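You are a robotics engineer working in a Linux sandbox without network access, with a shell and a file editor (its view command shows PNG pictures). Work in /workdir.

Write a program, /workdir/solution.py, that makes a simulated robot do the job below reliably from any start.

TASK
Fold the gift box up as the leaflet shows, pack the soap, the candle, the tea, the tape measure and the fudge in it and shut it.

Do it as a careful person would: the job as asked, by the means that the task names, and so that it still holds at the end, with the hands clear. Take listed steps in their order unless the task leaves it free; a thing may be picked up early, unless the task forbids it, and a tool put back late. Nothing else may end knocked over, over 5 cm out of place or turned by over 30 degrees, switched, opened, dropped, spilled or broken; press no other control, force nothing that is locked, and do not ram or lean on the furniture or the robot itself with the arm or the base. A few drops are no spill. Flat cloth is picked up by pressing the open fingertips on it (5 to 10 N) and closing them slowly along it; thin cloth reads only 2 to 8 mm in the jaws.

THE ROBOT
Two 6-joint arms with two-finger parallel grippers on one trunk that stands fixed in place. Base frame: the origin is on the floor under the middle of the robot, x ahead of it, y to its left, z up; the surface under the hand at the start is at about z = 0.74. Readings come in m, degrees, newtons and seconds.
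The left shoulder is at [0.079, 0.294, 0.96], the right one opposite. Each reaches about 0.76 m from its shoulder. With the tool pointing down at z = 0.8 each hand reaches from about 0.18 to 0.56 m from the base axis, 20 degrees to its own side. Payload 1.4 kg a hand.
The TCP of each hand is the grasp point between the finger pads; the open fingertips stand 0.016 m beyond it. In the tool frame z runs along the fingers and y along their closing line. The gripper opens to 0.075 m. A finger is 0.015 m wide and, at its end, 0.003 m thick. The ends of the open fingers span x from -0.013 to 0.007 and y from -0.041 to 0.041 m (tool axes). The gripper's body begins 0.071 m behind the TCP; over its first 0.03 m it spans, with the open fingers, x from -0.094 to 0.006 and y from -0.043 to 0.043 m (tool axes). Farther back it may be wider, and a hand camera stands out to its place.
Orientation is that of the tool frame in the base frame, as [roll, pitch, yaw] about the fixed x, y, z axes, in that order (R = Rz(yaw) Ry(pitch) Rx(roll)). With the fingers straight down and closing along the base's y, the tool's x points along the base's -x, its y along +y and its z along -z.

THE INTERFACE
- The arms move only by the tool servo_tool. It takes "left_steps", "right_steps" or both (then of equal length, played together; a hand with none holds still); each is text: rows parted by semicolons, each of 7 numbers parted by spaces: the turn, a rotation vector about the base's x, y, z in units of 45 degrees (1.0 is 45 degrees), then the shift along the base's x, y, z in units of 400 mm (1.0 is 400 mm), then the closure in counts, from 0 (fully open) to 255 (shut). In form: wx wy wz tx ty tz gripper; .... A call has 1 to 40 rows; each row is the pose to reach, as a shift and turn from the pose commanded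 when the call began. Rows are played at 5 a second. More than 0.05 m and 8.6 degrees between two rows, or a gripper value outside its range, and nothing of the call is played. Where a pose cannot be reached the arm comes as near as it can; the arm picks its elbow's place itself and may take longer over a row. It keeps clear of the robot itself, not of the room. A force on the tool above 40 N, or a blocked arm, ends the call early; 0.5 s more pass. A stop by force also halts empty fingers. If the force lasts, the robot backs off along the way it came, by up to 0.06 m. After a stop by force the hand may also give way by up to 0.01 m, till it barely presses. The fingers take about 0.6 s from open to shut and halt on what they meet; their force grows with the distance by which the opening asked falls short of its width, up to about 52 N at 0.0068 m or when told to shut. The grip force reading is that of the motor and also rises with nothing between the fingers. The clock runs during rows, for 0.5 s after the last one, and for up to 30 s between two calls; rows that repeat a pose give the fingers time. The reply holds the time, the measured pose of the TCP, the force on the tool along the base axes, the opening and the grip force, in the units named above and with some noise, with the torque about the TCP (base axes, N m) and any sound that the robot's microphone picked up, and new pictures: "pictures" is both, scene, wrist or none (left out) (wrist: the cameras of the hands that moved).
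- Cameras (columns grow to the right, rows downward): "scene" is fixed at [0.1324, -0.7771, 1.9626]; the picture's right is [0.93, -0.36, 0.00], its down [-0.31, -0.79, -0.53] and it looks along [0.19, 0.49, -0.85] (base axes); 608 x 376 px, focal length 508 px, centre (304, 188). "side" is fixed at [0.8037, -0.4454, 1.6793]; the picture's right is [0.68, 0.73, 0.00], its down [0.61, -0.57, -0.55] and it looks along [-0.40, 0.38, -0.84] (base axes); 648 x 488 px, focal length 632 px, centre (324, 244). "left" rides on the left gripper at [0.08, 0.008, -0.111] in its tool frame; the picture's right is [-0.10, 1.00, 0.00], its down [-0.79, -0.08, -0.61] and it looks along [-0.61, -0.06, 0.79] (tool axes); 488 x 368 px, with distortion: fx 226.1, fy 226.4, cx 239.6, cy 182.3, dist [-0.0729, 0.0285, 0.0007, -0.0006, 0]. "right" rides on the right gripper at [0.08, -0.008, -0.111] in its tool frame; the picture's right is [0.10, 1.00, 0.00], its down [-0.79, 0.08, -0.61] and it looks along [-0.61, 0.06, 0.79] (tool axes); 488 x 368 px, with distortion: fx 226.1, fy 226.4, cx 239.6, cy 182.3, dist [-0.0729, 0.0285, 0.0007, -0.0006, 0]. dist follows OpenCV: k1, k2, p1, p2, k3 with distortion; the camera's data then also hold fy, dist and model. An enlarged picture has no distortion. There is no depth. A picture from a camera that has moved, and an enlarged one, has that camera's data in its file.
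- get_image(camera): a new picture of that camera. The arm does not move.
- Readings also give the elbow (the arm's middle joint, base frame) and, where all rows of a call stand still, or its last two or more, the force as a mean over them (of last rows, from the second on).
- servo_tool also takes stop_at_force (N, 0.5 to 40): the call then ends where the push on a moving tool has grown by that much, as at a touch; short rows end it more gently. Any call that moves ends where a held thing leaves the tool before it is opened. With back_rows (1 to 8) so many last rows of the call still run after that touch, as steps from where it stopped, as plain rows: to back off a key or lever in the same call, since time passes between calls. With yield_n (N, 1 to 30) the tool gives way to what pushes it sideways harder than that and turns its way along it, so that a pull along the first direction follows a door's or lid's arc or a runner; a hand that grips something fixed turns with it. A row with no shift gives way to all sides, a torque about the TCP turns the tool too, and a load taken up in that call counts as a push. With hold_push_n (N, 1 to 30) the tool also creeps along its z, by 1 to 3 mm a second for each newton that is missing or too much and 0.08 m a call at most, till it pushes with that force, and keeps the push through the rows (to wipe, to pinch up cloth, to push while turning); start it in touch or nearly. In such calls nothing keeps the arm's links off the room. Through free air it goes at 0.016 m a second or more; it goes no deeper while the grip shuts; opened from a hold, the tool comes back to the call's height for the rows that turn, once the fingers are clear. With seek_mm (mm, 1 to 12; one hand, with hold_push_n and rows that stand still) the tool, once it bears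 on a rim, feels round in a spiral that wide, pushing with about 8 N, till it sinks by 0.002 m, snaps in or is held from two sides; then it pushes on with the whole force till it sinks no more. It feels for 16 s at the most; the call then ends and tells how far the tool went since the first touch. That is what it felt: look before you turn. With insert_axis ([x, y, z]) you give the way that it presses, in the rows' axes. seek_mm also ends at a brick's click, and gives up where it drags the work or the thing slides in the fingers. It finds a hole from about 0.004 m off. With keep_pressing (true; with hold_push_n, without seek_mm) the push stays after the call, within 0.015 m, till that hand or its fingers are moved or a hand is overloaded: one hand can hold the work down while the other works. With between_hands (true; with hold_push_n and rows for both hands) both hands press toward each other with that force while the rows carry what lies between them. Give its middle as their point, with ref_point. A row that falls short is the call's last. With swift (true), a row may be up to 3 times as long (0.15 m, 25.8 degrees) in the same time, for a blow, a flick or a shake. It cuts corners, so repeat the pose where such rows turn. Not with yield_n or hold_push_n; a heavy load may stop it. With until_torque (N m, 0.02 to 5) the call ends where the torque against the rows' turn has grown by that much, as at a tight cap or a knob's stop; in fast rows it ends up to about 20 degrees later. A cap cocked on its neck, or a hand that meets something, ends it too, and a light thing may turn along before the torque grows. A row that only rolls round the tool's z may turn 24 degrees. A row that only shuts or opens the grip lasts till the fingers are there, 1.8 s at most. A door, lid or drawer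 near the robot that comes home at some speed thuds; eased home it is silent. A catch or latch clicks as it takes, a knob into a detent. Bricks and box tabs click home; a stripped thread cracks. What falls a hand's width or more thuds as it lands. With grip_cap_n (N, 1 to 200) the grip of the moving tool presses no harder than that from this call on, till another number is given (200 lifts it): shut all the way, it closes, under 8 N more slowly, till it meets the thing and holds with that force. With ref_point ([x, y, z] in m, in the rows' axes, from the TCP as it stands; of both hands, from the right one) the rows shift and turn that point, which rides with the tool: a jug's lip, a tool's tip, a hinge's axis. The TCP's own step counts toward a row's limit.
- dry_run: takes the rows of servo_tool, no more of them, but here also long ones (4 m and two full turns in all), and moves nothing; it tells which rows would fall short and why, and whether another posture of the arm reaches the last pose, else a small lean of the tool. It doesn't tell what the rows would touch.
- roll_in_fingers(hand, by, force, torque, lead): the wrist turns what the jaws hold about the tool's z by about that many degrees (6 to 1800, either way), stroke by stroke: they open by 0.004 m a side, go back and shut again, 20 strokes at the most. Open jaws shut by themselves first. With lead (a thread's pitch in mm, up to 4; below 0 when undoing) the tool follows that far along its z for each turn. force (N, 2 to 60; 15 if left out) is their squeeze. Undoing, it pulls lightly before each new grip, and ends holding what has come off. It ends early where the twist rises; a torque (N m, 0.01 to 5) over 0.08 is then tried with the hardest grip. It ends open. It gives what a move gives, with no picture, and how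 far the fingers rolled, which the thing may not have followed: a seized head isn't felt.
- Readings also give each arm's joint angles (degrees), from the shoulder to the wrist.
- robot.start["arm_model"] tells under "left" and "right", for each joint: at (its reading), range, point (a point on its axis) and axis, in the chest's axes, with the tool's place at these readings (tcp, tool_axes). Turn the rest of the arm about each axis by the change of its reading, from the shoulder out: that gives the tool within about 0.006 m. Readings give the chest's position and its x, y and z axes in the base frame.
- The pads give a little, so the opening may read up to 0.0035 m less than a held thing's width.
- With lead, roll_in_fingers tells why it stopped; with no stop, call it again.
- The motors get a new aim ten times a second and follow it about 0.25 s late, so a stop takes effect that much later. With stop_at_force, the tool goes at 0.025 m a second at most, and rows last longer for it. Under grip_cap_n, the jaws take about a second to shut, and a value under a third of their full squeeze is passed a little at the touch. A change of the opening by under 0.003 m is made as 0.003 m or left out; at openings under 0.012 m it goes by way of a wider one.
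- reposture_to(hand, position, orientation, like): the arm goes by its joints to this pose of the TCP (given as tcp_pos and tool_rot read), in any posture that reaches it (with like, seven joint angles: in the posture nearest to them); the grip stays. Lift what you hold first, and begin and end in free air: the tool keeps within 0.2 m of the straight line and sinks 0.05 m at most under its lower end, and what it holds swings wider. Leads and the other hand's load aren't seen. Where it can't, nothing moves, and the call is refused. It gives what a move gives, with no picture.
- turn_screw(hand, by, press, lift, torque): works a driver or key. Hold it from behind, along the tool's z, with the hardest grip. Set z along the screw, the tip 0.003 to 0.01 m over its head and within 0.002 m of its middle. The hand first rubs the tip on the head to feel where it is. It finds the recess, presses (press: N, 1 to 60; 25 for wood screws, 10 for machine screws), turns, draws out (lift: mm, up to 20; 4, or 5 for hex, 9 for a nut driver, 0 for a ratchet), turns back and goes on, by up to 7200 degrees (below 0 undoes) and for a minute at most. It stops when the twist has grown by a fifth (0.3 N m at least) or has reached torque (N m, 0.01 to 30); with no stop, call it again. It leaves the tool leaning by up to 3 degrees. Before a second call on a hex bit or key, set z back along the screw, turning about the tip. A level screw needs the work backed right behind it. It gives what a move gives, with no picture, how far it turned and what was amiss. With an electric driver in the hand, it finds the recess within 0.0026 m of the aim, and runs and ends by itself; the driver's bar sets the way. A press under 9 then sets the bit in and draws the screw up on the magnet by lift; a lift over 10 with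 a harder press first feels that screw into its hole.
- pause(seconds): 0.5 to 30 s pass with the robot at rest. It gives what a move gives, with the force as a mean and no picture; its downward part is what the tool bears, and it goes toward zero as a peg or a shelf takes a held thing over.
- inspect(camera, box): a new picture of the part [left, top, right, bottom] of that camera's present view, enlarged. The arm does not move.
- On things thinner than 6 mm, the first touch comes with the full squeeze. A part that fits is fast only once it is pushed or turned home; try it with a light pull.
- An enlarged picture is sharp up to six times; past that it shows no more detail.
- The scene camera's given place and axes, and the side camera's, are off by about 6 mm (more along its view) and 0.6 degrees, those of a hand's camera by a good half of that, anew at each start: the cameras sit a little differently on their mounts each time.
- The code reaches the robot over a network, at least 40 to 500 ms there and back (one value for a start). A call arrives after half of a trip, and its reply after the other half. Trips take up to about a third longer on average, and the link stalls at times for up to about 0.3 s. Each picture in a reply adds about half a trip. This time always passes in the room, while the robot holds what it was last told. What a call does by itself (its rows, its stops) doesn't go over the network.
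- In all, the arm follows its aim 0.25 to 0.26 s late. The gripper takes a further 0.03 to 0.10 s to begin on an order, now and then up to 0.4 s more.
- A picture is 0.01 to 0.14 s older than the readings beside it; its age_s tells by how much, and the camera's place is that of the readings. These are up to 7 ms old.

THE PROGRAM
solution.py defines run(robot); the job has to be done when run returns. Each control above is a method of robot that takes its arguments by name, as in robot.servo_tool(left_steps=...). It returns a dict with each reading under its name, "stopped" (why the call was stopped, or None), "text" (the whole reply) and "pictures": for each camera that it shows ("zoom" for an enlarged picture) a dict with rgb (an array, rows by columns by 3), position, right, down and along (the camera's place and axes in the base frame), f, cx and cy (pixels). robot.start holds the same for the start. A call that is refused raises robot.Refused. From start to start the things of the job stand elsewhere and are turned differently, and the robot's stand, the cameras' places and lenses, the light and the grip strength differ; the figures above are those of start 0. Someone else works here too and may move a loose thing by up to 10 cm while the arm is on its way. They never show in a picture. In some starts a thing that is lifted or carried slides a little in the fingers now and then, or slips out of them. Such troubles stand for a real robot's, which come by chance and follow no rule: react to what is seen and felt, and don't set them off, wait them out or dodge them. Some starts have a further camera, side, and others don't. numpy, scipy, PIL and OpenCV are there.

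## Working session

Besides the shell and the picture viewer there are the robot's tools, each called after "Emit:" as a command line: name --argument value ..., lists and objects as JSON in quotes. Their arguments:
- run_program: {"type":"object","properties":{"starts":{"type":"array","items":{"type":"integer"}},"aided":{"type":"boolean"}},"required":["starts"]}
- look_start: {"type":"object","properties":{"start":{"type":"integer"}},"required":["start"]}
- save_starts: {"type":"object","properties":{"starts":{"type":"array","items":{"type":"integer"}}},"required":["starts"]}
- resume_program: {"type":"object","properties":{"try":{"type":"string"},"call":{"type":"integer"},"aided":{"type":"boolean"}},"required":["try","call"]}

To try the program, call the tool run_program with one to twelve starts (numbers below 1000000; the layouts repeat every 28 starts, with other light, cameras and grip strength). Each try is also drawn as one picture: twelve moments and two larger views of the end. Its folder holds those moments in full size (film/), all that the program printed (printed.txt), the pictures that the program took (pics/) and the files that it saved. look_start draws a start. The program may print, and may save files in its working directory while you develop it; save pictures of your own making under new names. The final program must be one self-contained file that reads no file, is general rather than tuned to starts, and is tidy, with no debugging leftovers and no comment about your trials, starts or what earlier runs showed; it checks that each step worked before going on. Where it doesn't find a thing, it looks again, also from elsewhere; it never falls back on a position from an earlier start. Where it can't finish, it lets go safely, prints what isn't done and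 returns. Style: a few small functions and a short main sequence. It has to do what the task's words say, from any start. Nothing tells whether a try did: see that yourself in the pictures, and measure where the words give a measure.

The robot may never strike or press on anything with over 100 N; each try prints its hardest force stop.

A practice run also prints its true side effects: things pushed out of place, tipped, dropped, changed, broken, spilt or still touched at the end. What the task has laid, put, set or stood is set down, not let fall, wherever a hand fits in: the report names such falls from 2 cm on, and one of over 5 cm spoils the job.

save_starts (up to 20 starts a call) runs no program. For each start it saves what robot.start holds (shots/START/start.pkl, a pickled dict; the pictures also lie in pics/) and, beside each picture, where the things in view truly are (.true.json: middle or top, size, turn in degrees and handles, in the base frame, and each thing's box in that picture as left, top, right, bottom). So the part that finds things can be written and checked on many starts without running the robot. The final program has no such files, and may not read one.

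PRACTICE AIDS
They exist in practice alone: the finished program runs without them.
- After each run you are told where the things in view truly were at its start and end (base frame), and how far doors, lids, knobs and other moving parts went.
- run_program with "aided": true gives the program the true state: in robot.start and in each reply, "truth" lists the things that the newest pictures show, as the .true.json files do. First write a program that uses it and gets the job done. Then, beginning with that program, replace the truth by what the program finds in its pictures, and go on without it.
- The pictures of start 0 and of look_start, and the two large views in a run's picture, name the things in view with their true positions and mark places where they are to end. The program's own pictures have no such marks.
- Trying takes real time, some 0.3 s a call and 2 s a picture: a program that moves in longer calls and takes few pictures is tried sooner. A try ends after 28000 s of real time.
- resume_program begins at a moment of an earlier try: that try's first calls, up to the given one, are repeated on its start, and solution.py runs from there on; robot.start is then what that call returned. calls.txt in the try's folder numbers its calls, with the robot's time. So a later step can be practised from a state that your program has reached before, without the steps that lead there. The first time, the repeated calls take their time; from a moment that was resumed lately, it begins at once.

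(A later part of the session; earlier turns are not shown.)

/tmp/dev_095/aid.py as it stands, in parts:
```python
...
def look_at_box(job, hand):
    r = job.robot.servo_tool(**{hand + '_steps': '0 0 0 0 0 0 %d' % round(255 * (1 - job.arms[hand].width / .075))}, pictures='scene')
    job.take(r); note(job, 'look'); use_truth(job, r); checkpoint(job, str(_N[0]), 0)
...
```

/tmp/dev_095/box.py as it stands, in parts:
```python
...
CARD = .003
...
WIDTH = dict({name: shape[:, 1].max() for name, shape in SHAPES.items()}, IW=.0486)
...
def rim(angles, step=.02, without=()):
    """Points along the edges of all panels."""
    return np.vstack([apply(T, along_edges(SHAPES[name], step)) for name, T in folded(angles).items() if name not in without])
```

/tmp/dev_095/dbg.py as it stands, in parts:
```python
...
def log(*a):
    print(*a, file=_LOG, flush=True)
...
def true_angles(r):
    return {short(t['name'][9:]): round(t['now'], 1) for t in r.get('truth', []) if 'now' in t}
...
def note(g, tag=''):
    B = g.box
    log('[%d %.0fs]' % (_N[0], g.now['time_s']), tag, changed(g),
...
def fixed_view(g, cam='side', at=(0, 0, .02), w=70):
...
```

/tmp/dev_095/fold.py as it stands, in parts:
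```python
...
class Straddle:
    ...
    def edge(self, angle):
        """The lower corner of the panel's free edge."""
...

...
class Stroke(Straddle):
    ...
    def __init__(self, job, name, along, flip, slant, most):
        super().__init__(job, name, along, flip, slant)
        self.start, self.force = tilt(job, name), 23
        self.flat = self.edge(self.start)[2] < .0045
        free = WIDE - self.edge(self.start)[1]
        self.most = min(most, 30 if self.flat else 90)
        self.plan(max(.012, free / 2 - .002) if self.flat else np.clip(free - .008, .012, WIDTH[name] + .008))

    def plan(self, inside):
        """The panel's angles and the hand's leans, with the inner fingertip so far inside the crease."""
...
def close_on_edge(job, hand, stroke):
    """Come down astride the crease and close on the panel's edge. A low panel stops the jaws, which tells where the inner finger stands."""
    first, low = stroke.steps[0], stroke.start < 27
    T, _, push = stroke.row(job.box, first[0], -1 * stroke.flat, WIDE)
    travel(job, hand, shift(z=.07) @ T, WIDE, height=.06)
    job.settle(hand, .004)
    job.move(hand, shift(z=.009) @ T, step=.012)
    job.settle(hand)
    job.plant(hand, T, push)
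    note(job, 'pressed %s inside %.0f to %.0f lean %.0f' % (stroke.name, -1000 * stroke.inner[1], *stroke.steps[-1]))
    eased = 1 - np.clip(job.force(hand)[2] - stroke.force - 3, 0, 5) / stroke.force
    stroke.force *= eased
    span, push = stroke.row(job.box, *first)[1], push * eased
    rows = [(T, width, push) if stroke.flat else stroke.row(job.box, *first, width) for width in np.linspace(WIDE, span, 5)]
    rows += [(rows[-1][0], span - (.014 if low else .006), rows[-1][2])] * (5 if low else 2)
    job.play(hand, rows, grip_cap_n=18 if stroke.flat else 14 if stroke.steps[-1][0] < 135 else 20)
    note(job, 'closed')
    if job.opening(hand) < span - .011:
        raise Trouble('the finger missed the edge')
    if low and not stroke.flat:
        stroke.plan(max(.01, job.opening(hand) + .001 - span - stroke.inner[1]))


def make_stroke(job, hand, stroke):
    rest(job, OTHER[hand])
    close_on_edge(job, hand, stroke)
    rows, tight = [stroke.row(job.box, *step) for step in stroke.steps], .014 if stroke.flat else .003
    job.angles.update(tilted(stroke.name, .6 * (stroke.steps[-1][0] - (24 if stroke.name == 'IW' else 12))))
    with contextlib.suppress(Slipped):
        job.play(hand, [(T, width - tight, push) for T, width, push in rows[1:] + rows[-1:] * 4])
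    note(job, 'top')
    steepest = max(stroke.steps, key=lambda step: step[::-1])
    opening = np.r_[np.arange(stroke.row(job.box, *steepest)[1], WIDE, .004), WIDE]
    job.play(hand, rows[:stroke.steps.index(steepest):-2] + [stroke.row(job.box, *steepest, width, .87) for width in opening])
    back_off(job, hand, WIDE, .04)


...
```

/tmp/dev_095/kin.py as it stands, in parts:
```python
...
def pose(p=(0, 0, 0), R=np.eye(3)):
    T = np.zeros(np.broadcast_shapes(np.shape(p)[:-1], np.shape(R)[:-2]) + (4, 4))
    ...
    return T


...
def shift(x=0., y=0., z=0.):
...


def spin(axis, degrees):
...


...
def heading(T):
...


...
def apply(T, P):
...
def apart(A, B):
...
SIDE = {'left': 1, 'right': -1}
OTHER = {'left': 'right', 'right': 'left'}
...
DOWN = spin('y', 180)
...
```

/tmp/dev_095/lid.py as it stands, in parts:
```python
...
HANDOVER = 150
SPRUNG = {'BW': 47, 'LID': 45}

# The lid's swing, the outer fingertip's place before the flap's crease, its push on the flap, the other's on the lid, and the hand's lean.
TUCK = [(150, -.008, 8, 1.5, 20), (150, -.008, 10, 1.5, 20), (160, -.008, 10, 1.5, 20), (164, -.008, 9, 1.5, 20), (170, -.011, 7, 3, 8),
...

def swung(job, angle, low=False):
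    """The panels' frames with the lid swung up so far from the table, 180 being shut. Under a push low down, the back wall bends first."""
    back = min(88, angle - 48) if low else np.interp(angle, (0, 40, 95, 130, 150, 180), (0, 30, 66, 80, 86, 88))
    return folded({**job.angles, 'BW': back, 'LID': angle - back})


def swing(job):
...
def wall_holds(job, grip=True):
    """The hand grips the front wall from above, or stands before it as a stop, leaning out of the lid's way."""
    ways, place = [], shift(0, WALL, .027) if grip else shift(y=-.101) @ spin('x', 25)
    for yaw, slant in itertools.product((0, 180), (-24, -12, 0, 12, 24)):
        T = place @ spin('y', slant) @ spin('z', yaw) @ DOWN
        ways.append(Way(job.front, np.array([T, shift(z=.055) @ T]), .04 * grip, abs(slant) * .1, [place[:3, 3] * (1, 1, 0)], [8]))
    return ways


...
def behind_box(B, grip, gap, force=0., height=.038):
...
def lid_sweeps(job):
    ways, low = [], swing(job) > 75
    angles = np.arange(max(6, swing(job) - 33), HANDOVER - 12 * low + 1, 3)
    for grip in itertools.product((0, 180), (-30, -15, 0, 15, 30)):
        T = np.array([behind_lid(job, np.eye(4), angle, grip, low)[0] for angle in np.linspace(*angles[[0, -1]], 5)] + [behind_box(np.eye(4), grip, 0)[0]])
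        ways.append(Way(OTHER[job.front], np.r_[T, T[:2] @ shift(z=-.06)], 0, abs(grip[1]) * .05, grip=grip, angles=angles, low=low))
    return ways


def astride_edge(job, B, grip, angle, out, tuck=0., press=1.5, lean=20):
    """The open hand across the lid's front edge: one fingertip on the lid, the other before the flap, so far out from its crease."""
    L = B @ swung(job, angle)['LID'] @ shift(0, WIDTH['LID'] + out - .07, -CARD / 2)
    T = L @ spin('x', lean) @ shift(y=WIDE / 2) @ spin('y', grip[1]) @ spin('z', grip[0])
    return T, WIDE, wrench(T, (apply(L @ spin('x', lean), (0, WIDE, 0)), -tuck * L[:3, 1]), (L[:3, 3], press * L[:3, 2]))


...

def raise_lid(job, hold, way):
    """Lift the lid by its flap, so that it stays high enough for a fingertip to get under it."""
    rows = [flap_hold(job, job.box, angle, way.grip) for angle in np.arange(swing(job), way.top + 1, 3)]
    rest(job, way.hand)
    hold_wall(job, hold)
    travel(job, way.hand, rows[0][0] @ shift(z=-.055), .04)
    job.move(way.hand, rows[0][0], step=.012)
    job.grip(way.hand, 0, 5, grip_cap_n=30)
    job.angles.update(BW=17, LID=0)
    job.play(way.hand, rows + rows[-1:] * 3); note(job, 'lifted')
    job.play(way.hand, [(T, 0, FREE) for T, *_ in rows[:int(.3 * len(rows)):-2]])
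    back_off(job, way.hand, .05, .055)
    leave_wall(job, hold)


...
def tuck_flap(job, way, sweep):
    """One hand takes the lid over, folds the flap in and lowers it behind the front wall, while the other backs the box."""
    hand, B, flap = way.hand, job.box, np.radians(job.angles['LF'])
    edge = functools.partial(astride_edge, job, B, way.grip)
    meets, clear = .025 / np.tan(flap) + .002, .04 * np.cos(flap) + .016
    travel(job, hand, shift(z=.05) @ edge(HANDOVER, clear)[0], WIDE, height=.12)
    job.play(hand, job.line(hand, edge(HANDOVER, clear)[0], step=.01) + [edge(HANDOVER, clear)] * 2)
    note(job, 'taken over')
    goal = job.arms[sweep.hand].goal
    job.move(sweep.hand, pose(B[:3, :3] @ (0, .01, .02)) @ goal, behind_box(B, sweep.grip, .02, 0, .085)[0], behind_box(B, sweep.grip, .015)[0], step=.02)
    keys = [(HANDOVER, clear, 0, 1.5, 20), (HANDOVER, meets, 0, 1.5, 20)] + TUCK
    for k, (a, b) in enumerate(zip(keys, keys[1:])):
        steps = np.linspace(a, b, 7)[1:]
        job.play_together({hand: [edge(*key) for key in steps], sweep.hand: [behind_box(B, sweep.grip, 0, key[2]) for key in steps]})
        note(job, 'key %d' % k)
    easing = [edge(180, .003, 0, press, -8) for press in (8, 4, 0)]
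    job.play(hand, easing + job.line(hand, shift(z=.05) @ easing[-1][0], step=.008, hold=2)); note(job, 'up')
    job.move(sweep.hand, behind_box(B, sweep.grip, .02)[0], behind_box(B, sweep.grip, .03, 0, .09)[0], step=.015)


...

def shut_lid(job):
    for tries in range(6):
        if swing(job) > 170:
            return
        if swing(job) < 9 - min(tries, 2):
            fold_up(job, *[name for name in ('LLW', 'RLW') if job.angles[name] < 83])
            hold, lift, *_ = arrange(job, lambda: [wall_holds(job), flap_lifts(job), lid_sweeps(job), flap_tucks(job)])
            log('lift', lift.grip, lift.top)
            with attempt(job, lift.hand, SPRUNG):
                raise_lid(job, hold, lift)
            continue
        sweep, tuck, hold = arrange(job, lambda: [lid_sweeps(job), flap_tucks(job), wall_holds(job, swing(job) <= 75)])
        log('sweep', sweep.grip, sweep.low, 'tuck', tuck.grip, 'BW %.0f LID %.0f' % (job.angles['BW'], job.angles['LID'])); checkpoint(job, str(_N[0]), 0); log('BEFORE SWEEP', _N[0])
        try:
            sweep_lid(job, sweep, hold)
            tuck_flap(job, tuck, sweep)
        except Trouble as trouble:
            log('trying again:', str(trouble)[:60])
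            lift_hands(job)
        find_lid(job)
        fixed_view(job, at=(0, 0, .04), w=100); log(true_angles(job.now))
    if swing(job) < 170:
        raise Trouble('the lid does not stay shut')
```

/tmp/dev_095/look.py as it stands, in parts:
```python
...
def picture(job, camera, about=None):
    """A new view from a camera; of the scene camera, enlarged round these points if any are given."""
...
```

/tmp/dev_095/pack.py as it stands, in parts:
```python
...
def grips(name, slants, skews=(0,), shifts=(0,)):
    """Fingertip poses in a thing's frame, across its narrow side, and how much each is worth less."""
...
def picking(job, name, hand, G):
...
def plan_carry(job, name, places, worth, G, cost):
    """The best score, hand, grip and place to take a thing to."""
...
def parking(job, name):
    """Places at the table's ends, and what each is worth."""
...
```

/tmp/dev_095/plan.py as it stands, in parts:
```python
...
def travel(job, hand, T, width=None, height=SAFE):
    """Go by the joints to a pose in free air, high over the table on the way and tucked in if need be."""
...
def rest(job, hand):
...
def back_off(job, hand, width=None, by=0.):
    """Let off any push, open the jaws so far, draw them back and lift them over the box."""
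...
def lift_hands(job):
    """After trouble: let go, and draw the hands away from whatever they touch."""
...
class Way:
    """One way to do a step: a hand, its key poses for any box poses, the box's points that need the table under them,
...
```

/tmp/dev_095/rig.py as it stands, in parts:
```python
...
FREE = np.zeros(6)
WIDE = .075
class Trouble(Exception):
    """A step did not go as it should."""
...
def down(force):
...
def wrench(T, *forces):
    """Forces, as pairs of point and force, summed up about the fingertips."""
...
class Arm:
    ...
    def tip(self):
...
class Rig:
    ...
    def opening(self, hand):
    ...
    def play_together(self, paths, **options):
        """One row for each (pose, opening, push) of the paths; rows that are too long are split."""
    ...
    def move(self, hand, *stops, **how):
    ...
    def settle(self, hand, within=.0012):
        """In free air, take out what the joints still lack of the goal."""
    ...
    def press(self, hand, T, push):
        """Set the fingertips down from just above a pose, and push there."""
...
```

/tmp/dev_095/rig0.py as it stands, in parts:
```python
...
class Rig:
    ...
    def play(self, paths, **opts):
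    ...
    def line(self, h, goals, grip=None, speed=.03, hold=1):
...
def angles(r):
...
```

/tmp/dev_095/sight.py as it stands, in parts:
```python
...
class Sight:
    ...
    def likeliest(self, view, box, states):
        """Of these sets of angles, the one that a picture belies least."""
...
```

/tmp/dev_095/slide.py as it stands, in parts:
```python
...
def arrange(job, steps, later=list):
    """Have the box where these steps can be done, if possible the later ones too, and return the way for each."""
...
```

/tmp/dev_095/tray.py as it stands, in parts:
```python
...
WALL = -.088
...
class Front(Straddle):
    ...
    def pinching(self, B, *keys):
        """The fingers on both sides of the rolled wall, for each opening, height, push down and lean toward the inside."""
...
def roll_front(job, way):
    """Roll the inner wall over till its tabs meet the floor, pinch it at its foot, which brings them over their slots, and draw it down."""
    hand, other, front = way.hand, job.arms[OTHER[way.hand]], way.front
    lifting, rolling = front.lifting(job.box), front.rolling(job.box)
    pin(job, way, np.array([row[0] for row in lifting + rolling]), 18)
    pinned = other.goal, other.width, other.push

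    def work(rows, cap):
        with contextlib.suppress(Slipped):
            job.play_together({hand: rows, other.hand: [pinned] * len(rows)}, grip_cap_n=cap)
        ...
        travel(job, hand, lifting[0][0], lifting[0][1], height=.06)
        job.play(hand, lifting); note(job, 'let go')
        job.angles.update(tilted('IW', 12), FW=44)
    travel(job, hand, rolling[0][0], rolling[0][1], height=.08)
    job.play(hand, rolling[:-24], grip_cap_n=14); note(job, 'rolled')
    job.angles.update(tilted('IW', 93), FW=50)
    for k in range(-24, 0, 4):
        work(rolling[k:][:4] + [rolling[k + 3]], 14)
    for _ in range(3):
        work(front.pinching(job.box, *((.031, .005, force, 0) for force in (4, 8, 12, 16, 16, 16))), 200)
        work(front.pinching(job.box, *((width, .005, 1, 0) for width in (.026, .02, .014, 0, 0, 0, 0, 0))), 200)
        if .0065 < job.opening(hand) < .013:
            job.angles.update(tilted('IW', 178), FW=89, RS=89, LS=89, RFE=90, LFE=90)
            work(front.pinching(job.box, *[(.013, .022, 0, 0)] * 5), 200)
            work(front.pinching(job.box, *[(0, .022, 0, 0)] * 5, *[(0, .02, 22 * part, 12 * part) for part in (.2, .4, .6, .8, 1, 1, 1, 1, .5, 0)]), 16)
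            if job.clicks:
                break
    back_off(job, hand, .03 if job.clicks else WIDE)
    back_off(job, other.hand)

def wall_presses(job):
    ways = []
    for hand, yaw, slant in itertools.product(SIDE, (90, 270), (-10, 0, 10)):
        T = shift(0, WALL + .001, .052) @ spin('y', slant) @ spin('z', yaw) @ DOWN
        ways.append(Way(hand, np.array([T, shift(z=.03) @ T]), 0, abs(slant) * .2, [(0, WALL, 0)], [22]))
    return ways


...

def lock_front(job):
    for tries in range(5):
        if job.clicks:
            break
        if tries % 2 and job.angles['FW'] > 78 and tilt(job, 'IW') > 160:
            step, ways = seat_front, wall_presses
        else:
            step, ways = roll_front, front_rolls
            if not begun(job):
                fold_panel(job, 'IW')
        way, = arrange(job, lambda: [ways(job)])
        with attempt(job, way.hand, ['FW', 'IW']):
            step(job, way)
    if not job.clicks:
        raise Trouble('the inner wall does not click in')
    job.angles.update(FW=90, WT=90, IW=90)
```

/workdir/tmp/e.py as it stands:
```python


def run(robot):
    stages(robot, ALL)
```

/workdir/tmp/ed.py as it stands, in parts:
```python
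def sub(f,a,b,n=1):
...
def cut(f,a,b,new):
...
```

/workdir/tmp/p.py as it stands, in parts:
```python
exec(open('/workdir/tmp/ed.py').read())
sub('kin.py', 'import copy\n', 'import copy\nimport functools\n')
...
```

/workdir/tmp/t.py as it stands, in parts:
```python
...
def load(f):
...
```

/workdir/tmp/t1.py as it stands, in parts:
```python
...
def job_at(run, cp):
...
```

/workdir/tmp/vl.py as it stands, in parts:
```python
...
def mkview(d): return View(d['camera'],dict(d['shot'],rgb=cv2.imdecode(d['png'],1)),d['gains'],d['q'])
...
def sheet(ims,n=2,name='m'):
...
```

```bash
cd /workdir && cp -r dev /tmp/dev_095b && cat > tmp/p1.py <<'EOF'
exec(open('/workdir/tmp/ed.py').read())
# lid: tuck with a narrower opening, released by opening the jaws
cut('lid.py', "# The lid's swing, the outer", "def swung", """NARROW = .063

# The lid's swing, the outer fingertip's place before the flap's crease, its push on the flap, the other's on the lid, the hand's lean and its opening.
TUCK = [(150, -.008, 8, 1.5, 23, NARROW), (150, -.008, 10, 1.5, 23, NARROW), (160, -.008, 10, 1.5, 23, NARROW), (167, -.008, 9, 2, 23, NARROW),
        (170, -.008, 8, 3.5, 23, NARROW), (171, -.008, 0, 5, 14, WIDE), (176, -.007, 0, 6, 0, WIDE), (181, -.007, 0, 9, -6, WIDE)]


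""")
sub('lid.py', """SPRUNG = {'BW': 47, 'LID': 45}

NARROW""", """SPRUNG = {'BW': 47, 'LID': 45}
NARROW""")
cut('lid.py', "def astride_edge", "def raise_lid", '''def astride_edge(job, B, grip, angle, out, tuck=0., press=1.5, lean=23, width=NARROW):
    """The hand across the lid's front edge: one fingertip on the lid, the other before the flap. It lets the flap go by opening."""
    L = B @ swung(job, angle)['LID'] @ shift(0, WIDTH['LID'] + out - .058, -CARD / 2)
    T = L @ spin('x', lean) @ shift(y=width / 2) @ spin('y', grip[1]) @ spin('z', grip[0])
    return T, width, wrench(T, (apply(L @ spin('x', lean), (0, width, 0)), -tuck * L[:3, 1]), (L[:3, 3], press * L[:3, 2]))


def flap_tucks(job):
    """The hand slants more than the one behind the lid, so that their bodies keep apart."""
    ways = []
    for grip in itertools.product((0, 180), (-30, 30)):
        T = np.array([astride_edge(job, np.eye(4), grip, *key)[0] for key in (TUCK[-1], TUCK[4], TUCK[0], (HANDOVER, .036))])
        ways.append(Way(job.front, np.r_[T, shift(z=.05) @ T[-1:]], WIDE, forces=[12], grip=grip))
    return ways


def hold_wall(job, way):
    T, near, above = way.poses(job.box)
    travel(job, way.hand, above, way.width)
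    job.move(way.hand, near, T, step=.012)
    job.grip(way.hand, 0, 5, grip_cap_n=40)
    job.play(way.hand, [(T, 0, down(force)) for force in (2, 4, 6, 8, 8)])
    note(job, 'holds wall')


def leave_wall(job, way):
    arm = job.arms[way.hand]
    job.play(way.hand, [(arm.goal, 0, FREE)] * 2 + [(arm.goal, .75 * way.width, FREE)] * 3, grip_cap_n=200)
    job.move(way.hand, shift(z=.035) @ arm.goal, pose(job.box[:3, :3] @ (0, -.1, .06)) @ arm.goal, step=.015)


''')
sub('lid.py', """        ways.append(Way(job.front, np.array([T, shift(z=.055) @ T]), .04 * grip,""", """        near = shift(y=0 if grip else -.022, z=.01) @ T
        ways.append(Way(job.front, np.array([T, near, shift(z=.05) @ near]), .04 * grip,""")
sub('lid.py', """    for grip in itertools.product((0, 180), (-30, -15, 0, 15, 30)):
        T = np.array([behind_lid""", """    for grip in itertools.product((0, 180), (-15, 0, 15)):
        T = np.array([behind_lid""")
cut('lid.py', "    travel(job, hand, shift(z=.05) @ edge(HANDOVER", "def shut_lid", '''    travel(job, hand, shift(z=.05) @ edge(HANDOVER, clear)[0], NARROW, height=.12)
    job.play(hand, job.line(hand, edge(HANDOVER, clear)[0], step=.01) + [edge(HANDOVER, clear)] * 2)
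    note(job, 'taken over')
    goal = job.arms[sweep.hand].goal
    job.move(sweep.hand, pose(B[:3, :3] @ (0, .01, .02)) @ goal, behind_box(B, sweep.grip, .02, 0, .085)[0], behind_box(B, sweep.grip, .015)[0], step=.02)
    keys = [(HANDOVER, out, 0, 1.5, 23, NARROW) for out in (clear, meets)] + TUCK
    for a, b in zip(keys, keys[1:]):
        steps = np.linspace(a, b, 7)[1:]
        with contextlib.suppress(Slipped):
            job.play_together({hand: [edge(*key) for key in steps], sweep.hand: [behind_box(B, sweep.grip, 0, key[2]) for key in steps]})
        note(job, 'key %d/%d' % (b[0], b[2]))
    easing = [edge(180, -.007, 0, press, -6, WIDE) for press in (12, 12, 8, 4, 0)]
    job.play(hand, easing + job.line(hand, shift(z=.05) @ easing[-1][0], step=.008, hold=2)); note(job, 'up')
    job.move(sweep.hand, behind_box(B, sweep.grip, .02)[0], behind_box(B, sweep.grip, .03, 0, .09)[0], step=.015)


def find_lid(job):
    """With the arms out of the way, see whether the lid has stayed shut or how far it has sprung back."""
    for hand in SIDE:
        rest(job, hand)
    for _ in range(3):
        box, states = job.box, [{**job.angles, 'BW': back, 'LID': lid, 'LF': 91 if lid > 80 else 55} for back, lid in LID_STATES]
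        view = picture(job, 'scene', apply(box, np.vstack([rim(angles) for angles in states])))
        job.angles = job.sight.likeliest(view, box, states)
        look_at_box(job, job.front, {name: job.angles[name] for name in SPRUNG}, .015)
        if job.seen and apart(box, job.box)[0] < .012:
            break


''')
sub('lid.py', "NARROW = .063", "LID_STATES = (17, 0), (45, 0), (45, 22), (47, 45), (20, 45), (58, 50), (70, 60), (86, 84), (88, 93)\nNARROW = .063")
cut('lid.py', "def shut_lid", "        if swing(job) < 9", '''def shut_lid(job):
    for tries in range(8):
        if swing(job) > 160:
            way, = arrange(job, lambda: [presses(-.055, 12)])
            with contextlib.suppress(Trouble):
                home = press_down(job, way)
                find_lid(job); log('pressed home', home, 'BW %.0f LID %.0f' % (job.angles['BW'], job.angles['LID']))
                if home and swing(job) > 165:
                    return
            lift_hands(job)
            continue
''')
sub('lid.py', """    if swing(job) < 170:
        raise Trouble('the lid does not stay shut')""", """    raise Trouble('the lid does not stay shut')""")
sub('lid.py', "        fixed_view(job, at=(0, 0, .04), w=100); log(true_angles(job.now))\n", "        fixed_view(job, at=(0, 0, .04), w=100); log('BW %.0f LID %.0f' % (job.angles['BW'], job.angles['LID']))\n")
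cut('tray.py', "def wall_presses", "def lock_front", '''def presses(y, force):
    """The shut fingers on the top of the box, so far along its middle line."""
    ways = []
    for hand, yaw, slant in itertools.product(SIDE, (90, 270), (-10, 0, 10)):
        T = shift(0, y, .052) @ spin('y', slant) @ spin('z', yaw) @ DOWN
        ways.append(Way(hand, np.array([T, shift(z=.055) @ T]), 0, abs(slant) * .2, [(0, y, 0)], [force]))
    return ways


def press_down(job, way):
    """True if the fingers get down to the height of the walls."""
    T, above = way.poses(job.box)
    rest(job, OTHER[way.hand])
    travel(job, way.hand, above, 0, height=.1)
    job.settle(way.hand)
    job.move(way.hand, shift(z=.012) @ T, step=.01)
    job.press(way.hand, T, down(way.forces[0] + 3)); note(job, 'pressed down')
    height = job.arms[way.hand].tip()[2, 3]
    back_off(job, way.hand, by=.04)
    return height < .061


''')
sub('tray.py', "step, ways = seat_front, wall_presses", "step, ways = press_down, lambda job: presses(WALL + .001, 23)")
sub('tray.py', """    for _ in range(3):
        work(front.pinching(job.box, *((.031, .005, force, 0) for force in (4, 8, 12, 16, 16, 16))), 200)
        work(front.pinching(job.box, *((width, .005, 1, 0) for width in (.026, .02, .014, 0, 0, 0, 0, 0))), 200)""", """    for height, force in ((.005, 16), (.024, 0)) * 2:
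        work(front.pinching(job.box, *((.031, height, force * part, 0) for part in (.25, .5, .75, 1, 1, 1))), 200)
        work(front.pinching(job.box, *((width, height, 1, 0) for width in (.026, .02, .014, 0, 0, 0, 0, 0))), 200)""")
sub('tray.py', "pinch it at its foot, which brings them over their slots, and draw it down.", "pinch it, at its foot or higher up, to bring them over their slots, and draw it down.")
# a low panel: close more gently, and go on from wherever the inner finger has slid to
sub('fold.py', """    job.play(hand, rows, grip_cap_n=18 if stroke.flat else 14 if stroke.steps[-1][0] < 135 else 20)""", """    job.play(hand, rows, grip_cap_n=stroke.squeeze - 4 * (low and not stroke.flat))""")
sub('fold.py', "    if job.opening(hand) < span - .011:", "    if stroke.flat and job.opening(hand) < span - .011:")
sub('fold.py', "for T, width, push in rows[1:] + rows[-1:] * 4])", "for T, width, push in rows[1:] + rows[-1:] * 4], grip_cap_n=stroke.squeeze)")
sub('fold.py', """WIDTH[name] + .008))
""", """WIDTH[name] + .008))
        self.squeeze = 18 if self.flat else 14 if self.steps[-1][0] < 135 else 20
""")
EOF
cat tmp/ed.py; python3 tmp/p1.py && python3 mk.py && cat dev/pack.py && tail -22 runs/095_start91/out.txt | cut -c1-200
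```

```text
def sub(f,a,b,n=1):
    s=open('/workdir/dev/'+f).read(); assert a in s,(f,a); open('/workdir/dev/'+f,'w').write(s.replace(a,b) if n==0 else s.replace(a,b,n))
def cut(f,a,b,new):
    s=open('/workdir/dev/'+f).read(); i=s.index(a); j=s.index(b,i) if b else len(s); open('/workdir/dev/'+f,'w').write(s[:i]+new+s[j:])


# ---------------------------------------------------------------- moving the things

LOW_HOLD = .008


def grips(name, slants, skews=(0,), shifts=(0,)):
    """Fingertip poses in a thing's frame, across its narrow side, and how much each is worth less."""
    turn, slant, skew, back = (a.ravel() for a in np.meshgrid(np.arange(0, 360, THINGS[name].alike), slants, skews, shifts))
    G = spin('z', turn) @ shift(-back, 0, LOW_HOLD + abs(slant) * 1e-4) @ spin('z', skew) @ spin('y', -slant) @ DOWN
    return G, abs(slant) * .1 + abs(skew) * .2 + back * 200


def free_of_others(job, name, T, width):
    """Whether the fingers, open so wide, miss the other things."""
    P = apply(T, [(x, y * (width / 2 + .004), 0) for x in (-.015, .006) for y in (1, -1)])
    free = np.ones(T.shape[:-2], bool)
    for other, place in job.things.items():
        if other != name:
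            free &= (abs(apply(inv(place), P)[..., :2]) > np.array([THINGS[other].length, THINGS[other].width]) / 2 + .002).any(-1).all(-1)
    return free


def opening_for(job, name):
    """How wide to open the jaws round a thing: in the box there is little room."""
    return THINGS[name].width + .013 if floor_under(job, job.things[name]) else WIDE


def picking(job, name, hand, G):
    T, width, card = job.things[name] @ G, opening_for(job, name), apply(job.box, rim(job.angles, .01))
    free = free_of_others(job, name, T, width - .005) & [clear_of_box(P, width, card) > .001 for P in T]
    return np.min([ease(job, hand, P, WIDE) for P in (T, T @ shift(z=-.08), shift(z=.06) @ T)], 0) - 10 * ~free


def plan_carry(job, name, places, worth, G, cost):
    """The best score, hand, grip and place to take a thing to."""
    found = []
    for hand in SIDE:
        pick = picking(job, name, hand, G)
        for k in np.flatnonzero(pick > 1):
            put = np.minimum(ease(job, hand, places @ G[k], .06), ease(job, hand, shift(z=.06) @ places @ G[k], .06))
            score = np.where(put > 3, np.minimum(np.minimum(put, pick[k]), 12) - cost[k] + worth, -99)
            found.append((score.max(), hand, G[k], places[score.argmax()]))
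    return max(found, key=lambda f: f[0], default=(-99, None, None, None))


def reach_for(job, name, hand, G):
    """Bring the open hand over a thing and look. True if it lies about where the grip was planned for."""
    before = job.things[name]
    rest(job, OTHER[hand])
    travel(job, hand, before @ G @ shift(z=-.08), WIDE)
    return look_for(job, name, hand) and (apart(before, job.things[name]) < (.012, .17)).all()


def carry(job, name, hand, G, place, height):
    """Take a thing to a place, with the fingertips so high on the way. True if it was set down there."""
    thing, arm, done = THINGS[name], job.arms[hand], False
    if not reach_for(job, name, hand, G):
        return False
    T = shift(z=floor_under(job, job.things[name])) @ job.things[name] @ G
    try:
        job.move(hand, T @ shift(z=-.045), T, step=.012, width=opening_for(job, name), hold=1)
        job.grip(hand, 0, 7, grip_cap_n=thing.squeeze)
        note(job, 'picked ' + name)
        if abs(job.opening(hand) - thing.width) < .01:
            x, _, z = (inv(T) @ arm.tip())[:3, 3]
            job.move(hand, shift(z=height) @ T, step=.015)
            T = place @ G @ shift(x, 0, z)
            travel(job, hand, shift(z=height) @ T, height=height)
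            job.move(hand, shift(z=.026) @ T, step=.012)
            job.settle(hand); note(job, 'above')
            job.move(hand, T, step=.006, hold=1); note(job, 'down')
            job.things[name], done = planar(*place[:2, 3], heading(place)), True
    except Trouble as trouble:
        log('trying again:', str(trouble)[:60])
        if not arm.width and not isinstance(trouble, Slipped):
            with contextlib.suppress(Trouble):
                job.move(hand, shift(z=T[2, 3] - arm.goal[2, 3]) @ arm.goal, step=.006)
    job.grip(hand, min(WIDE, max(job.opening(hand), thing.width - .002) + .008), 4, grip_cap_n=200)
    out = arm.goal @ shift(z=-.025)
    job.move(hand, out, shift(z=max(0, .09 - out[2, 3])) @ out, step=.012)
    look_for(job, name, hand)
    return done


def way_to_draw(job, name, hand):
    """The shift that brings a thing nearer to a shoulder without meeting anything."""
    centre = job.things[name][:3, 3]
    pulls = apply(spin('z', bearing(hand, centre) + np.arange(-45, 46, 15)), (-.08, 0, 0))
    others = np.vstack([apply(job.box, rim(job.angles))] + [apply(T, THINGS[other].outline()) for other, T in job.things.items() if other != name])
    gaps = norm((centre + pulls)[:, None] - others).min(-1) - THINGS[name].radius
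    return pulls[np.argmax(gaps.clip(max=.01) - .5 * norm(centre + pulls - SHOULDER[hand]))]


def tips_on_top(job, name, hand, pull):
    """A pose with the shut fingertips on a thing's middle. The hand reaches farthest when it is rolled on its side."""
    centre = job.things[name][:3, 3]
    beyond, lean, roll = (a.ravel() for a in np.meshgrid((.008, .002, -.004), np.arange(30, 63, 4), (-100, -90, 90, 100)))
    T = pose(centre - beyond[:, None] * pull / norm(pull) + (0, 0, HEIGHT + .002)) @ spin('z', bearing(hand, centre)) @ spin('y', -lean) @ spin('z', roll) @ DOWN
    bare = copy.copy(job)
    bare.things = {other: P for other, P in job.things.items() if other != name}
    score = np.min([ease(bare, hand, pose(d) @ T, 0) for d in (np.zeros(3), pull, (0, 0, .04))], 0)
    if not (score > 0).any():
        raise Trouble('the %s is out of reach' % name)
    k = np.argmax(score.clip(max=8) - 99 * (score < 0) - .2 * lean + 300 * beyond + RANDOM.uniform(0, 2 * job.mishaps, len(T)))
    log('draw', name, 'score %.1f' % score[k], I_(pull * 1000), beyond[k], lean[k], roll[k])
    return T[k]


def draw_nearer(job, name):
    """Pull a thing that no grip reaches toward the robot."""
    centre = job.things[name][:3, 3]
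    hand = min(SIDE, key=lambda hand: norm(SHOULDER[hand] - centre))
    pull = way_to_draw(job, name, hand)
    T, push = tips_on_top(job, name, hand, pull), down((3, 6)[job.mishaps % 2])
    if reach_for(job, name, hand, inv(job.things[name]) @ shift(z=.02) @ T):
        T = pose(job.things[name][:3, 3] - centre) @ T
        job.move(hand, shift(z=.03) @ T, shift(z=.01) @ T, step=.012, width=0, hold=1)
        job.settle(hand)
        with contextlib.suppress(Trouble):
            job.press(hand, T, push); note(job, 'on top')
            job.move(hand, pose(pull) @ T, step=.006, push=push + np.r_[25 * pull, 0, 0, 0]); note(job, 'drawn')
            job.things[name] = pose(pull) @ job.things[name]
        job.move(hand, shift(z=.04) @ job.arms[hand].goal, shift(z=.04) @ job.arms[hand].goal @ shift(z=-.04), step=.012)
        job.grip(hand, WIDE, 1)
        look_for(job, name, hand)
        job.mishaps = (job.mishaps + 1) * int(norm(job.things[name][:3, 3] - centre) < .015)


def parking(job, name):
    """Places at the table's ends, and what each is worth."""
    x, y, turn = (a.ravel() for a in np.meshgrid(job.edge + np.arange(.06, .34, .015), [.44, .47, .5, .53, .56], np.arange(-60, 300, 30)))
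    y = y * np.sign(job.things[name][1, 3])
    P = planar(x, y, turn)
    free = (off_leaflet(job, P[:, :3, 3]) > .1) & (y > job.ends[0] + .06) & (y < job.ends[1] - .06) & (np.hypot(x - .06, abs(y) - .3) < .53)
    free &= norm(P[:, None, :3, 3] - apply(job.box, rim(job.angles))).min(-1) > .06
    for other, place in job.things.items():
        if other != name:
            free &= norm(P[:, :2, 3] - place[:2, 3]) > .092
    way = np.degrees(np.arctan2(abs(y) - .3, x - .06)) * np.sign(y)
    return P[free], (60 * (abs(y) - .53) - 30 * (x - job.edge) - .05 * abs(wrap(turn - way, 180)))[free]


def clear_table(job):
    """Put the things at the table's ends, where they are in easy reach and out of the blank's way."""
    left = [name for name in THINGS if abs(job.things[name][1, 3]) < .485
            or max(picking(job, name, hand, grips(name, (0, 8, 16))[0]).max() for hand in SIDE) < 8]
    for _ in range(16):
        if not left:
            return look_at_box(job, job.front)
        left.sort(key=lambda name: -abs(job.things[name][1, 3]))
        for name in left:
            score, hand, G, place = plan_carry(job, name, *parking(job, name), *grips(name, (-10, 0, 10, 20, 30, 40, 48), (-25, 0, 25), (0, .012)))
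            if score > -50:
                log('park', name, hand, '%.1f' % score, I_(place[:2, 3] * 1000))
                if carry(job, name, hand, G, place, .045):
                    left.remove(name)
                break
        else:
            draw_nearer(job, left[0])
    raise Trouble('the things cannot be cleared away')


def in_box(job, name, slack=0.):
    """Whether a thing lies in the box, clear of where the lid's wings and flap go."""
    P = apply(inv(job.box) @ job.things[name], THINGS[name].outline())
    return (abs(P[:, :2] - (0, .005)) < (.079 + slack, .084 + slack)).all()


def placings(job, name):
    """The ways to put a thing in its slot, held so that it can also be picked up."""
    x, y, turn, lean = THINGS[name].slot
    slot = shift(x, y, CARD) @ spin('z', turn) @ shift(z=.001 * (lean != 0) + LOW_HOLD) @ spin('x', lean) @ shift(z=-LOW_HOLD)
    ways = []
    for hand, slant in itertools.product(SIDE, (-8, 0, 8, 16, 24)):
        G, cost = grips(name, [slant])
        pick = picking(job, name, hand, G)
        for flip in (0, 180) * int(pick.max() > 3):
            T = slot @ spin('z', flip) @ G[0]
            ways.append(Way(hand, np.array([T, shift(z=.07) @ T]), .06, cost[0] + max(0, 10 - pick.max()), grip=G[pick.argmax()]))
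    return ways


def pack(job, name):
    for tries in range(6):
        way, = arrange(job, lambda: [placings(job, name)], lambda: [placings(job, other) for other in job.things if not in_box(job, other)])
        carry(job, name, way.hand, way.grip, way.poses(job.box)[0] @ inv(way.grip), .072)
        look_at_box(job, way.hand)
        T = inv(job.box) @ job.things[name]; log('placed', name, I_(T[:2, 3] * 1000), '%.0f' % heading(T), 'slot', THINGS[name].slot, in_box(job, name))
        if in_box(job, name, .003 * tries):
            return
    raise Trouble('the %s is not in the box' % name)


def pack_all(job):
    job.packing = True
    for name in list(job.things):
        pack(job, name)
        del job.things[name]
park fudge right 7.1 364,-530
  sees 0.98
[82 184s] fudge moved -3,3,-1 err 5,-2,1 z 750
[84 192s] picked fudge  | r 82,-416,5 d -1,1,-3 F -0,0,4 w 36.0 f 6
  NOTE 86 stopped in row 8 (right hand): the held thing left the tool; the commanded pose is now the measured one [-0.7, 0.8, 0.1] [-0.4, -0.2, -0.2]
trying again: stopped in row 8 (right hand): the held thing left the tool;
  sees 0.98
[89 201s] fudge moved -35,41,6 err 3,-2,0 z 750
park fudge right 7.1 364,-530
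  sees 0.99
[92 205s] fudge moved 0,-1,-0 err 3,-1,0 z 750
[94 213s] picked fudge  | r 65,-466,3 d -2,2,-5 F 1,-0,2 w 36.0 f 6
[99 222s] above  | r -36,-628,27 d -4,2,-2 F -1,-1,-0 w 36.0 f 6
[100 224s] down  | r -36,-628,4 d -5,2,1 F 0,-0,3 w 36.0 f 6
  sees 0.98
[103 229s] fudge moved 4,-1,0 err 4,-4,0 z 750
AGAIN the candle is out of reach
[107 237s 0.7] look moved 1,-1,0 fits 323/1 err 1,-1,0.0
AGAIN the candle is out of reach
[109 237s 0.7] look moved 0,-0,0 fits 321/0 err 1,-1,0.0
AGAIN the candle is out of reach
TROUBLE the candle is out of reach
```

```bash
cd /workdir && cat > tmp/g2.py <<'EOF'
__name__='x'; exec(open('/workdir/tmp/t1.py').read())
g=job_at('095_start91',109); print(g.edge,g.ends,np.round(g.box[:2,3],3),heading(g.box), np.round(g.leaflet[:2,3],3), heading(g.leaflet))
for n,T in g.things.items(): print(n,np.round(T[:2,3],3),round(heading(T)))
P,w=parking(g,'candle'); print(len(P), np.unique(np.round(P[:,:2,3],3),axis=0).tolist())
G,c=grips('candle', (-10, 0, 10, 20, 30, 40, 48), (-25, 0, 25), (0, .012))
for h in SIDE: p=picking(g,'candle',h,G); print(h,p.max(),(p>1).sum())
print(plan_carry(g,'candle',P,w,G,c)[:2])
EOF
python3 tmp/g2.py; grep '^park\|found' runs/095_start91/out.txt; cat dev/things.py; sed -n 1,/^def\ arrange/p dev/slide.py | grep -n '^def \|"""'
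```

```text
0.2140000000000001 [np.float64(-0.5959999999999998), np.float64(0.7799999999999999)] [0.452 0.095] -5.287739541772308 [0.637 0.046] -99.68766720086433
tape measure [ 0.267 -0.527] -57
candle [0.849 0.772] -44
fudge [ 0.361 -0.527] 150
tea [0.36  0.557] 30
soap [0.271 0.558] 60
192 [[0.274, 0.44], [0.289, 0.44], [0.304, 0.44], [0.304, 0.47], [0.319, 0.47], [0.454, 0.53], [0.454, 0.56], [0.469, 0.53], [0.469, 0.56], [0.484, 0.53], [0.484, 0.56], [0.499, 0.53], [0.499, 0.56], [0.514, 0.53], [0.514, 0.56], [0.529, 0.53]]
left -3.2407748518282817 0
right -3.3400288073440154 0
(-99, None)
  found tape measure 436,-407 -87 fit 0.88
  found candle 849,772 -44 fit 0.58
  found fudge 497,-323 118 fit 0.88
  found tea 631,410 0 fit 0.81
  found soap 371,444 -27 fit 0.94
park soap left 11.5 274,560
park tea left 5.8 364,560
park tape measure right 9.6 274,-530
park fudge right 7.1 364,-530
park fudge right 7.1 364,-530


# ---------------------------------------------------------------- the things to pack

HEIGHT = .02


class Thing:
    """Size, corner radii, turn of symmetry, the top's colour against the wood's, grip force, and the place in the box with the hand's lean there."""

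    def __init__(self, length, width, corners, alike, colour, squeeze, slot, border=0., bright=0.):
        self.length, self.width, self.corners, self.alike = length, width, np.broadcast_to(corners, 4), alike
        self.colour, self.squeeze, self.slot, self.border, self.bright = colour, squeeze, slot, border, bright
        self.radius = norm(self.outline()).max()

    def outline(self, grown=0., z=0.):
        """Evenly spaced points round the thing, so far outside it."""
        arcs = [shift(x * (self.length / 2 - r), y * (self.width / 2 - r)) @ spin('z', 90 * k + np.arange(0, 91, 30)) @ shift(r)
                for k, ((x, y), r) in enumerate(zip(((1, 1), (-1, 1), (-1, -1), (1, -1)), self.corners))]
        P = np.concatenate(arcs + arcs[:1])[:17, :2, 3]
        run = np.r_[0, np.cumsum(norm(np.diff(P, axis=0)))]
        return vec(*(np.interp(np.linspace(0, run[-1], 32, endpoint=False), run, c) * (1 + 2 * grown / size) for c, size in zip(P.T, (self.length, self.width))), z)


THINGS = {'tape measure': Thing(.05, .048, (.02, .01, .004, .012), 90, (.04, -.85, .1, .5), 14, (.048, .003, 0, 0)),
          'candle': Thing(.054, .054, .027, 15, (-.15, .26, .09, .075), 14, (.007, .051, 90, 0), border=.004, bright=.95),
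          'fudge': Thing(.072, .036, .001, 180, (.7, .22, .45, .25), 6, (.036, -.051, 0, -7)),
          'tea': Thing(.066, .048, .001, 180, (-.15, .14, .085, .07), 10, (-.04, -.045, 0, -7), bright=.85),
          'soap': Thing(.07, .045, .001, 180, (-.04, .55, .13, .18), 12, (-.049, .02, 90, 7), bright=.6)}
11:def press_points(job):
12:    """Points of the box that lie flat on the table, in its frame."""
18:def plan_drag(job, path):
19:    """A point for each hand to press on, and how many poses of the path they can lead the box through."""
41:def drag(job, tracks, force):
42:    """Press shut fingertips on something flat and lead them along their tracks: they grip it better than the table does."""
58:def wall_grips(job):
59:    """The ways to hold the box by a wall that stands."""
71:def lead_by_wall(job, way, spot):
82:def slide_box(job, spot):
83:    """Slide the box toward the spot as far as one hold goes: by a wall if one stands, else pressed down by both hands."""
108:def arrange(job, steps, later=list):
```

```bash
cd /workdir && grep -h '  found' runs/09[0-5]_*/out.txt runs/08*/out.txt | awk '{print $NF, $(NF-4), $(NF-3)}' | sort -n | uniq | head -24 | tr '\n' ';'; echo; python3 - <<'EOF'
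import json,glob,numpy as np
P=[]
for f in glob.glob('/workdir/shots/*/pics/*scene*.true.json'):
    d=json.load(open(f)); d=d if isinstance(d,list) else d.get('things',d)
    for t in d:
        if any(k in t['name'] for k in ('candle','soap','tea','fudge','tape')):
            P.append(t.get('middle',t.get('top',t.get('position'))))
P=np.array(P); print(len(P),P.min(0),P.max(0))
EOF
sed -n '/^def search_thing/,$p' dev/find.py; sed -n '/^def find_table/,/^def find_leaf/p' dev/find.py
```

```text
0.53 candle 579,570;0.56 candle 579,569;0.58 candle 849,772;0.59 candle 648,347;0.60 candle 648,347;0.61 candle 645,348;0.62 candle 676,328;0.64 candle 281,241;0.65 candle 280,241;0.66 candle 420,469;0.66 candle 421,469;0.66 candle 675,328;0.66 candle 675,329;0.69 candle 483,451;0.69 candle 576,330;0.69 candle 576,331;0.69 candle 582,568;0.69 candle 585,91;0.70 candle 466,559;0.70 measure 329,-443;0.71 candle 411,175;0.71 candle 577,329;0.71 candle 595,404;0.71 measure 335,-393;
def search_thing(job, views, name, xs, ys):
    """Where on the table, near a 4 mm grid, a thing's top is best filled with its colour and set off from the rest, and how well (up to 1)."""
    thing, grid = THINGS[name], vec(*np.meshgrid(xs, ys), 0)
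    shots = [(view, job.sight.camera(view), view.showing(thing)) for view in views]
    rings = np.vstack([thing.outline(grown - thing.border, z) for grown, z in ((-.002, HEIGHT), (-.006, HEIGHT), (.002, HEIGHT), (.007, HEIGHT), (.002, 0), (.007, 0))])

    def shades(P):
        return np.array([sample(mask, view.project(C, P)) for view, C, mask in shots])

    def possible(P):
        return (P[..., 0] > job.edge - .01) & (P[..., 1] > job.ends[0]) & (P[..., 1] < job.ends[1]) & (off_leaflet(job, P) > .025)

    def scores(T):
        inside, above, below = np.split(shades(apply(T, rings) + (0, 0, 1) * floor_under(job, T)[..., None, None]), 3, -1)
        return (inside - np.minimum(above, below)).mean(-1).clip(0) * possible(T[..., :3, 3])
    seen = shades(grid + (0, 0, HEIGHT)).sum(0)
    blobs = cv2.blur(seen, (9, 9)) - 1.3 * cv2.blur(seen, (23, 23)) - 99 * ~possible(grid)
    seeds = grid.reshape(-1, 3)[RANDOM.choice(np.argsort(-blobs.ravel())[:100], 600)]
    place, _ = narrow(lambda T: (scores(T) ** 2).sum(0), scatter(seeds, (.005, .005, 180), 600), (.004, .0015, .0005), thing.radius)
    return planar(*place), scores(planar(*place)).max()


def floor_under(job, T):
    """The height of what a thing lies on: the card or the table."""
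    return CARD * (panel_at((inv(job.box) @ T)[..., :3, 3]) == 0)


def on_table(sight, views, P):
    """For points of the table's plane, how many views more show wood there than something grey or white."""
    votes = 0
    for view in views:
        image = view.like(0, 0, .13, .16) - view.like(-.15, .3, .12, .11)
        image[int(.42 * len(image)):][view.green[int(.42 * len(image)):] < 75] = 0
        votes = votes + sample(image, view.project(sight.camera(view), P.reshape(-1, 3))).reshape(P.shape[:-1])
    return votes


def find_table(sight, views):
    """The table's near edge and its right and left end."""
    def start(axis, along, across):
        P = vec(*(along[:, None], across)[::1 - 2 * axis], 0)
        return along[np.argmin(np.cumsum(on_table(sight, views, P).sum(1)))]
    edge = start(0, np.arange(.1, .45, .002), np.arange(-.5, .5, .02))
    return edge, [start(1, side * np.arange(.9, .4, -.004), edge + np.arange(.04, .3, .01)) for side in (-1, 1)]


def find_leaflet(sight, views, edge):
    """The foot of the leaflet, with y away from the robot, and how well it stands out."""
    foot = np.linspace(-.2, .2, 21)
    white, wood = vec(foot, .012, 0), np.vstack([vec(foot, -.012, 0), vec([[-.235], [.235]], np.linspace(0, .02, 6), 0).reshape(-1, 3)])

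    def score(T):
        return on_table(sight, views, apply(T, wood)).clip(-1, 1).mean(-1) - on_table(sight, views, apply(T, white)).clip(-1, 1).mean(-1)
    place, fit = narrow(score, scatter((edge + .45, 0, -90), (.17, .45, 30), 6000), (.015, .006, .003), .2)
    return planar(*place), fit / 2
def find_table(sight, views):
    """The table's near edge and its right and left end."""
    def start(axis, along, across):
        P = vec(*(along[:, None], across)[::1 - 2 * axis], 0)
        return along[np.argmin(np.cumsum(on_table(sight, views, P).sum(1)))]
    edge = start(0, np.arange(.1, .45, .002), np.arange(-.5, .5, .02))
    return edge, [start(1, side * np.arange(.9, .4, -.004), edge + np.arange(.04, .3, .01)) for side in (-1, 1)]


def find_leaflet(sight, views, edge):Traceback (most recent call last):
  File "<stdin>", line 8, in <module>
    return umr_minimum(a, axis, None, out, keepdims, initial, where)
TypeError: '<=' not supported between instances of 'NoneType' and 'NoneType'
```

```bash
cd /workdir && cat > tmp/g3.py <<'EOF'
exec(open('/workdir/tmp/vl.py').read())
V=load('095_start91')[:7]
ims=[]
for d in V:
    im=cv2.imdecode(d['png'],1); v=mkview(d)
    for p,c in (((.269,.243,.76),(255,0,0)),((.849,.772,.76),(0,0,255))):
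        s=d['shot']; X=np.array([s['right'],s['down'],s['along']])@(np.array(p)-s['position'])
        if X[2]>0: cv2.circle(im,(int(s['cx']+s['f']*X[0]/X[2]),int(s['cy']+s['f']*X[1]/X[2])),18,c,1)
    ims.append(cv2.resize(im,(400,300)))
sheet(ims,4)
EOF
python3 tmp/g3.py
```

```text
(no output)
```

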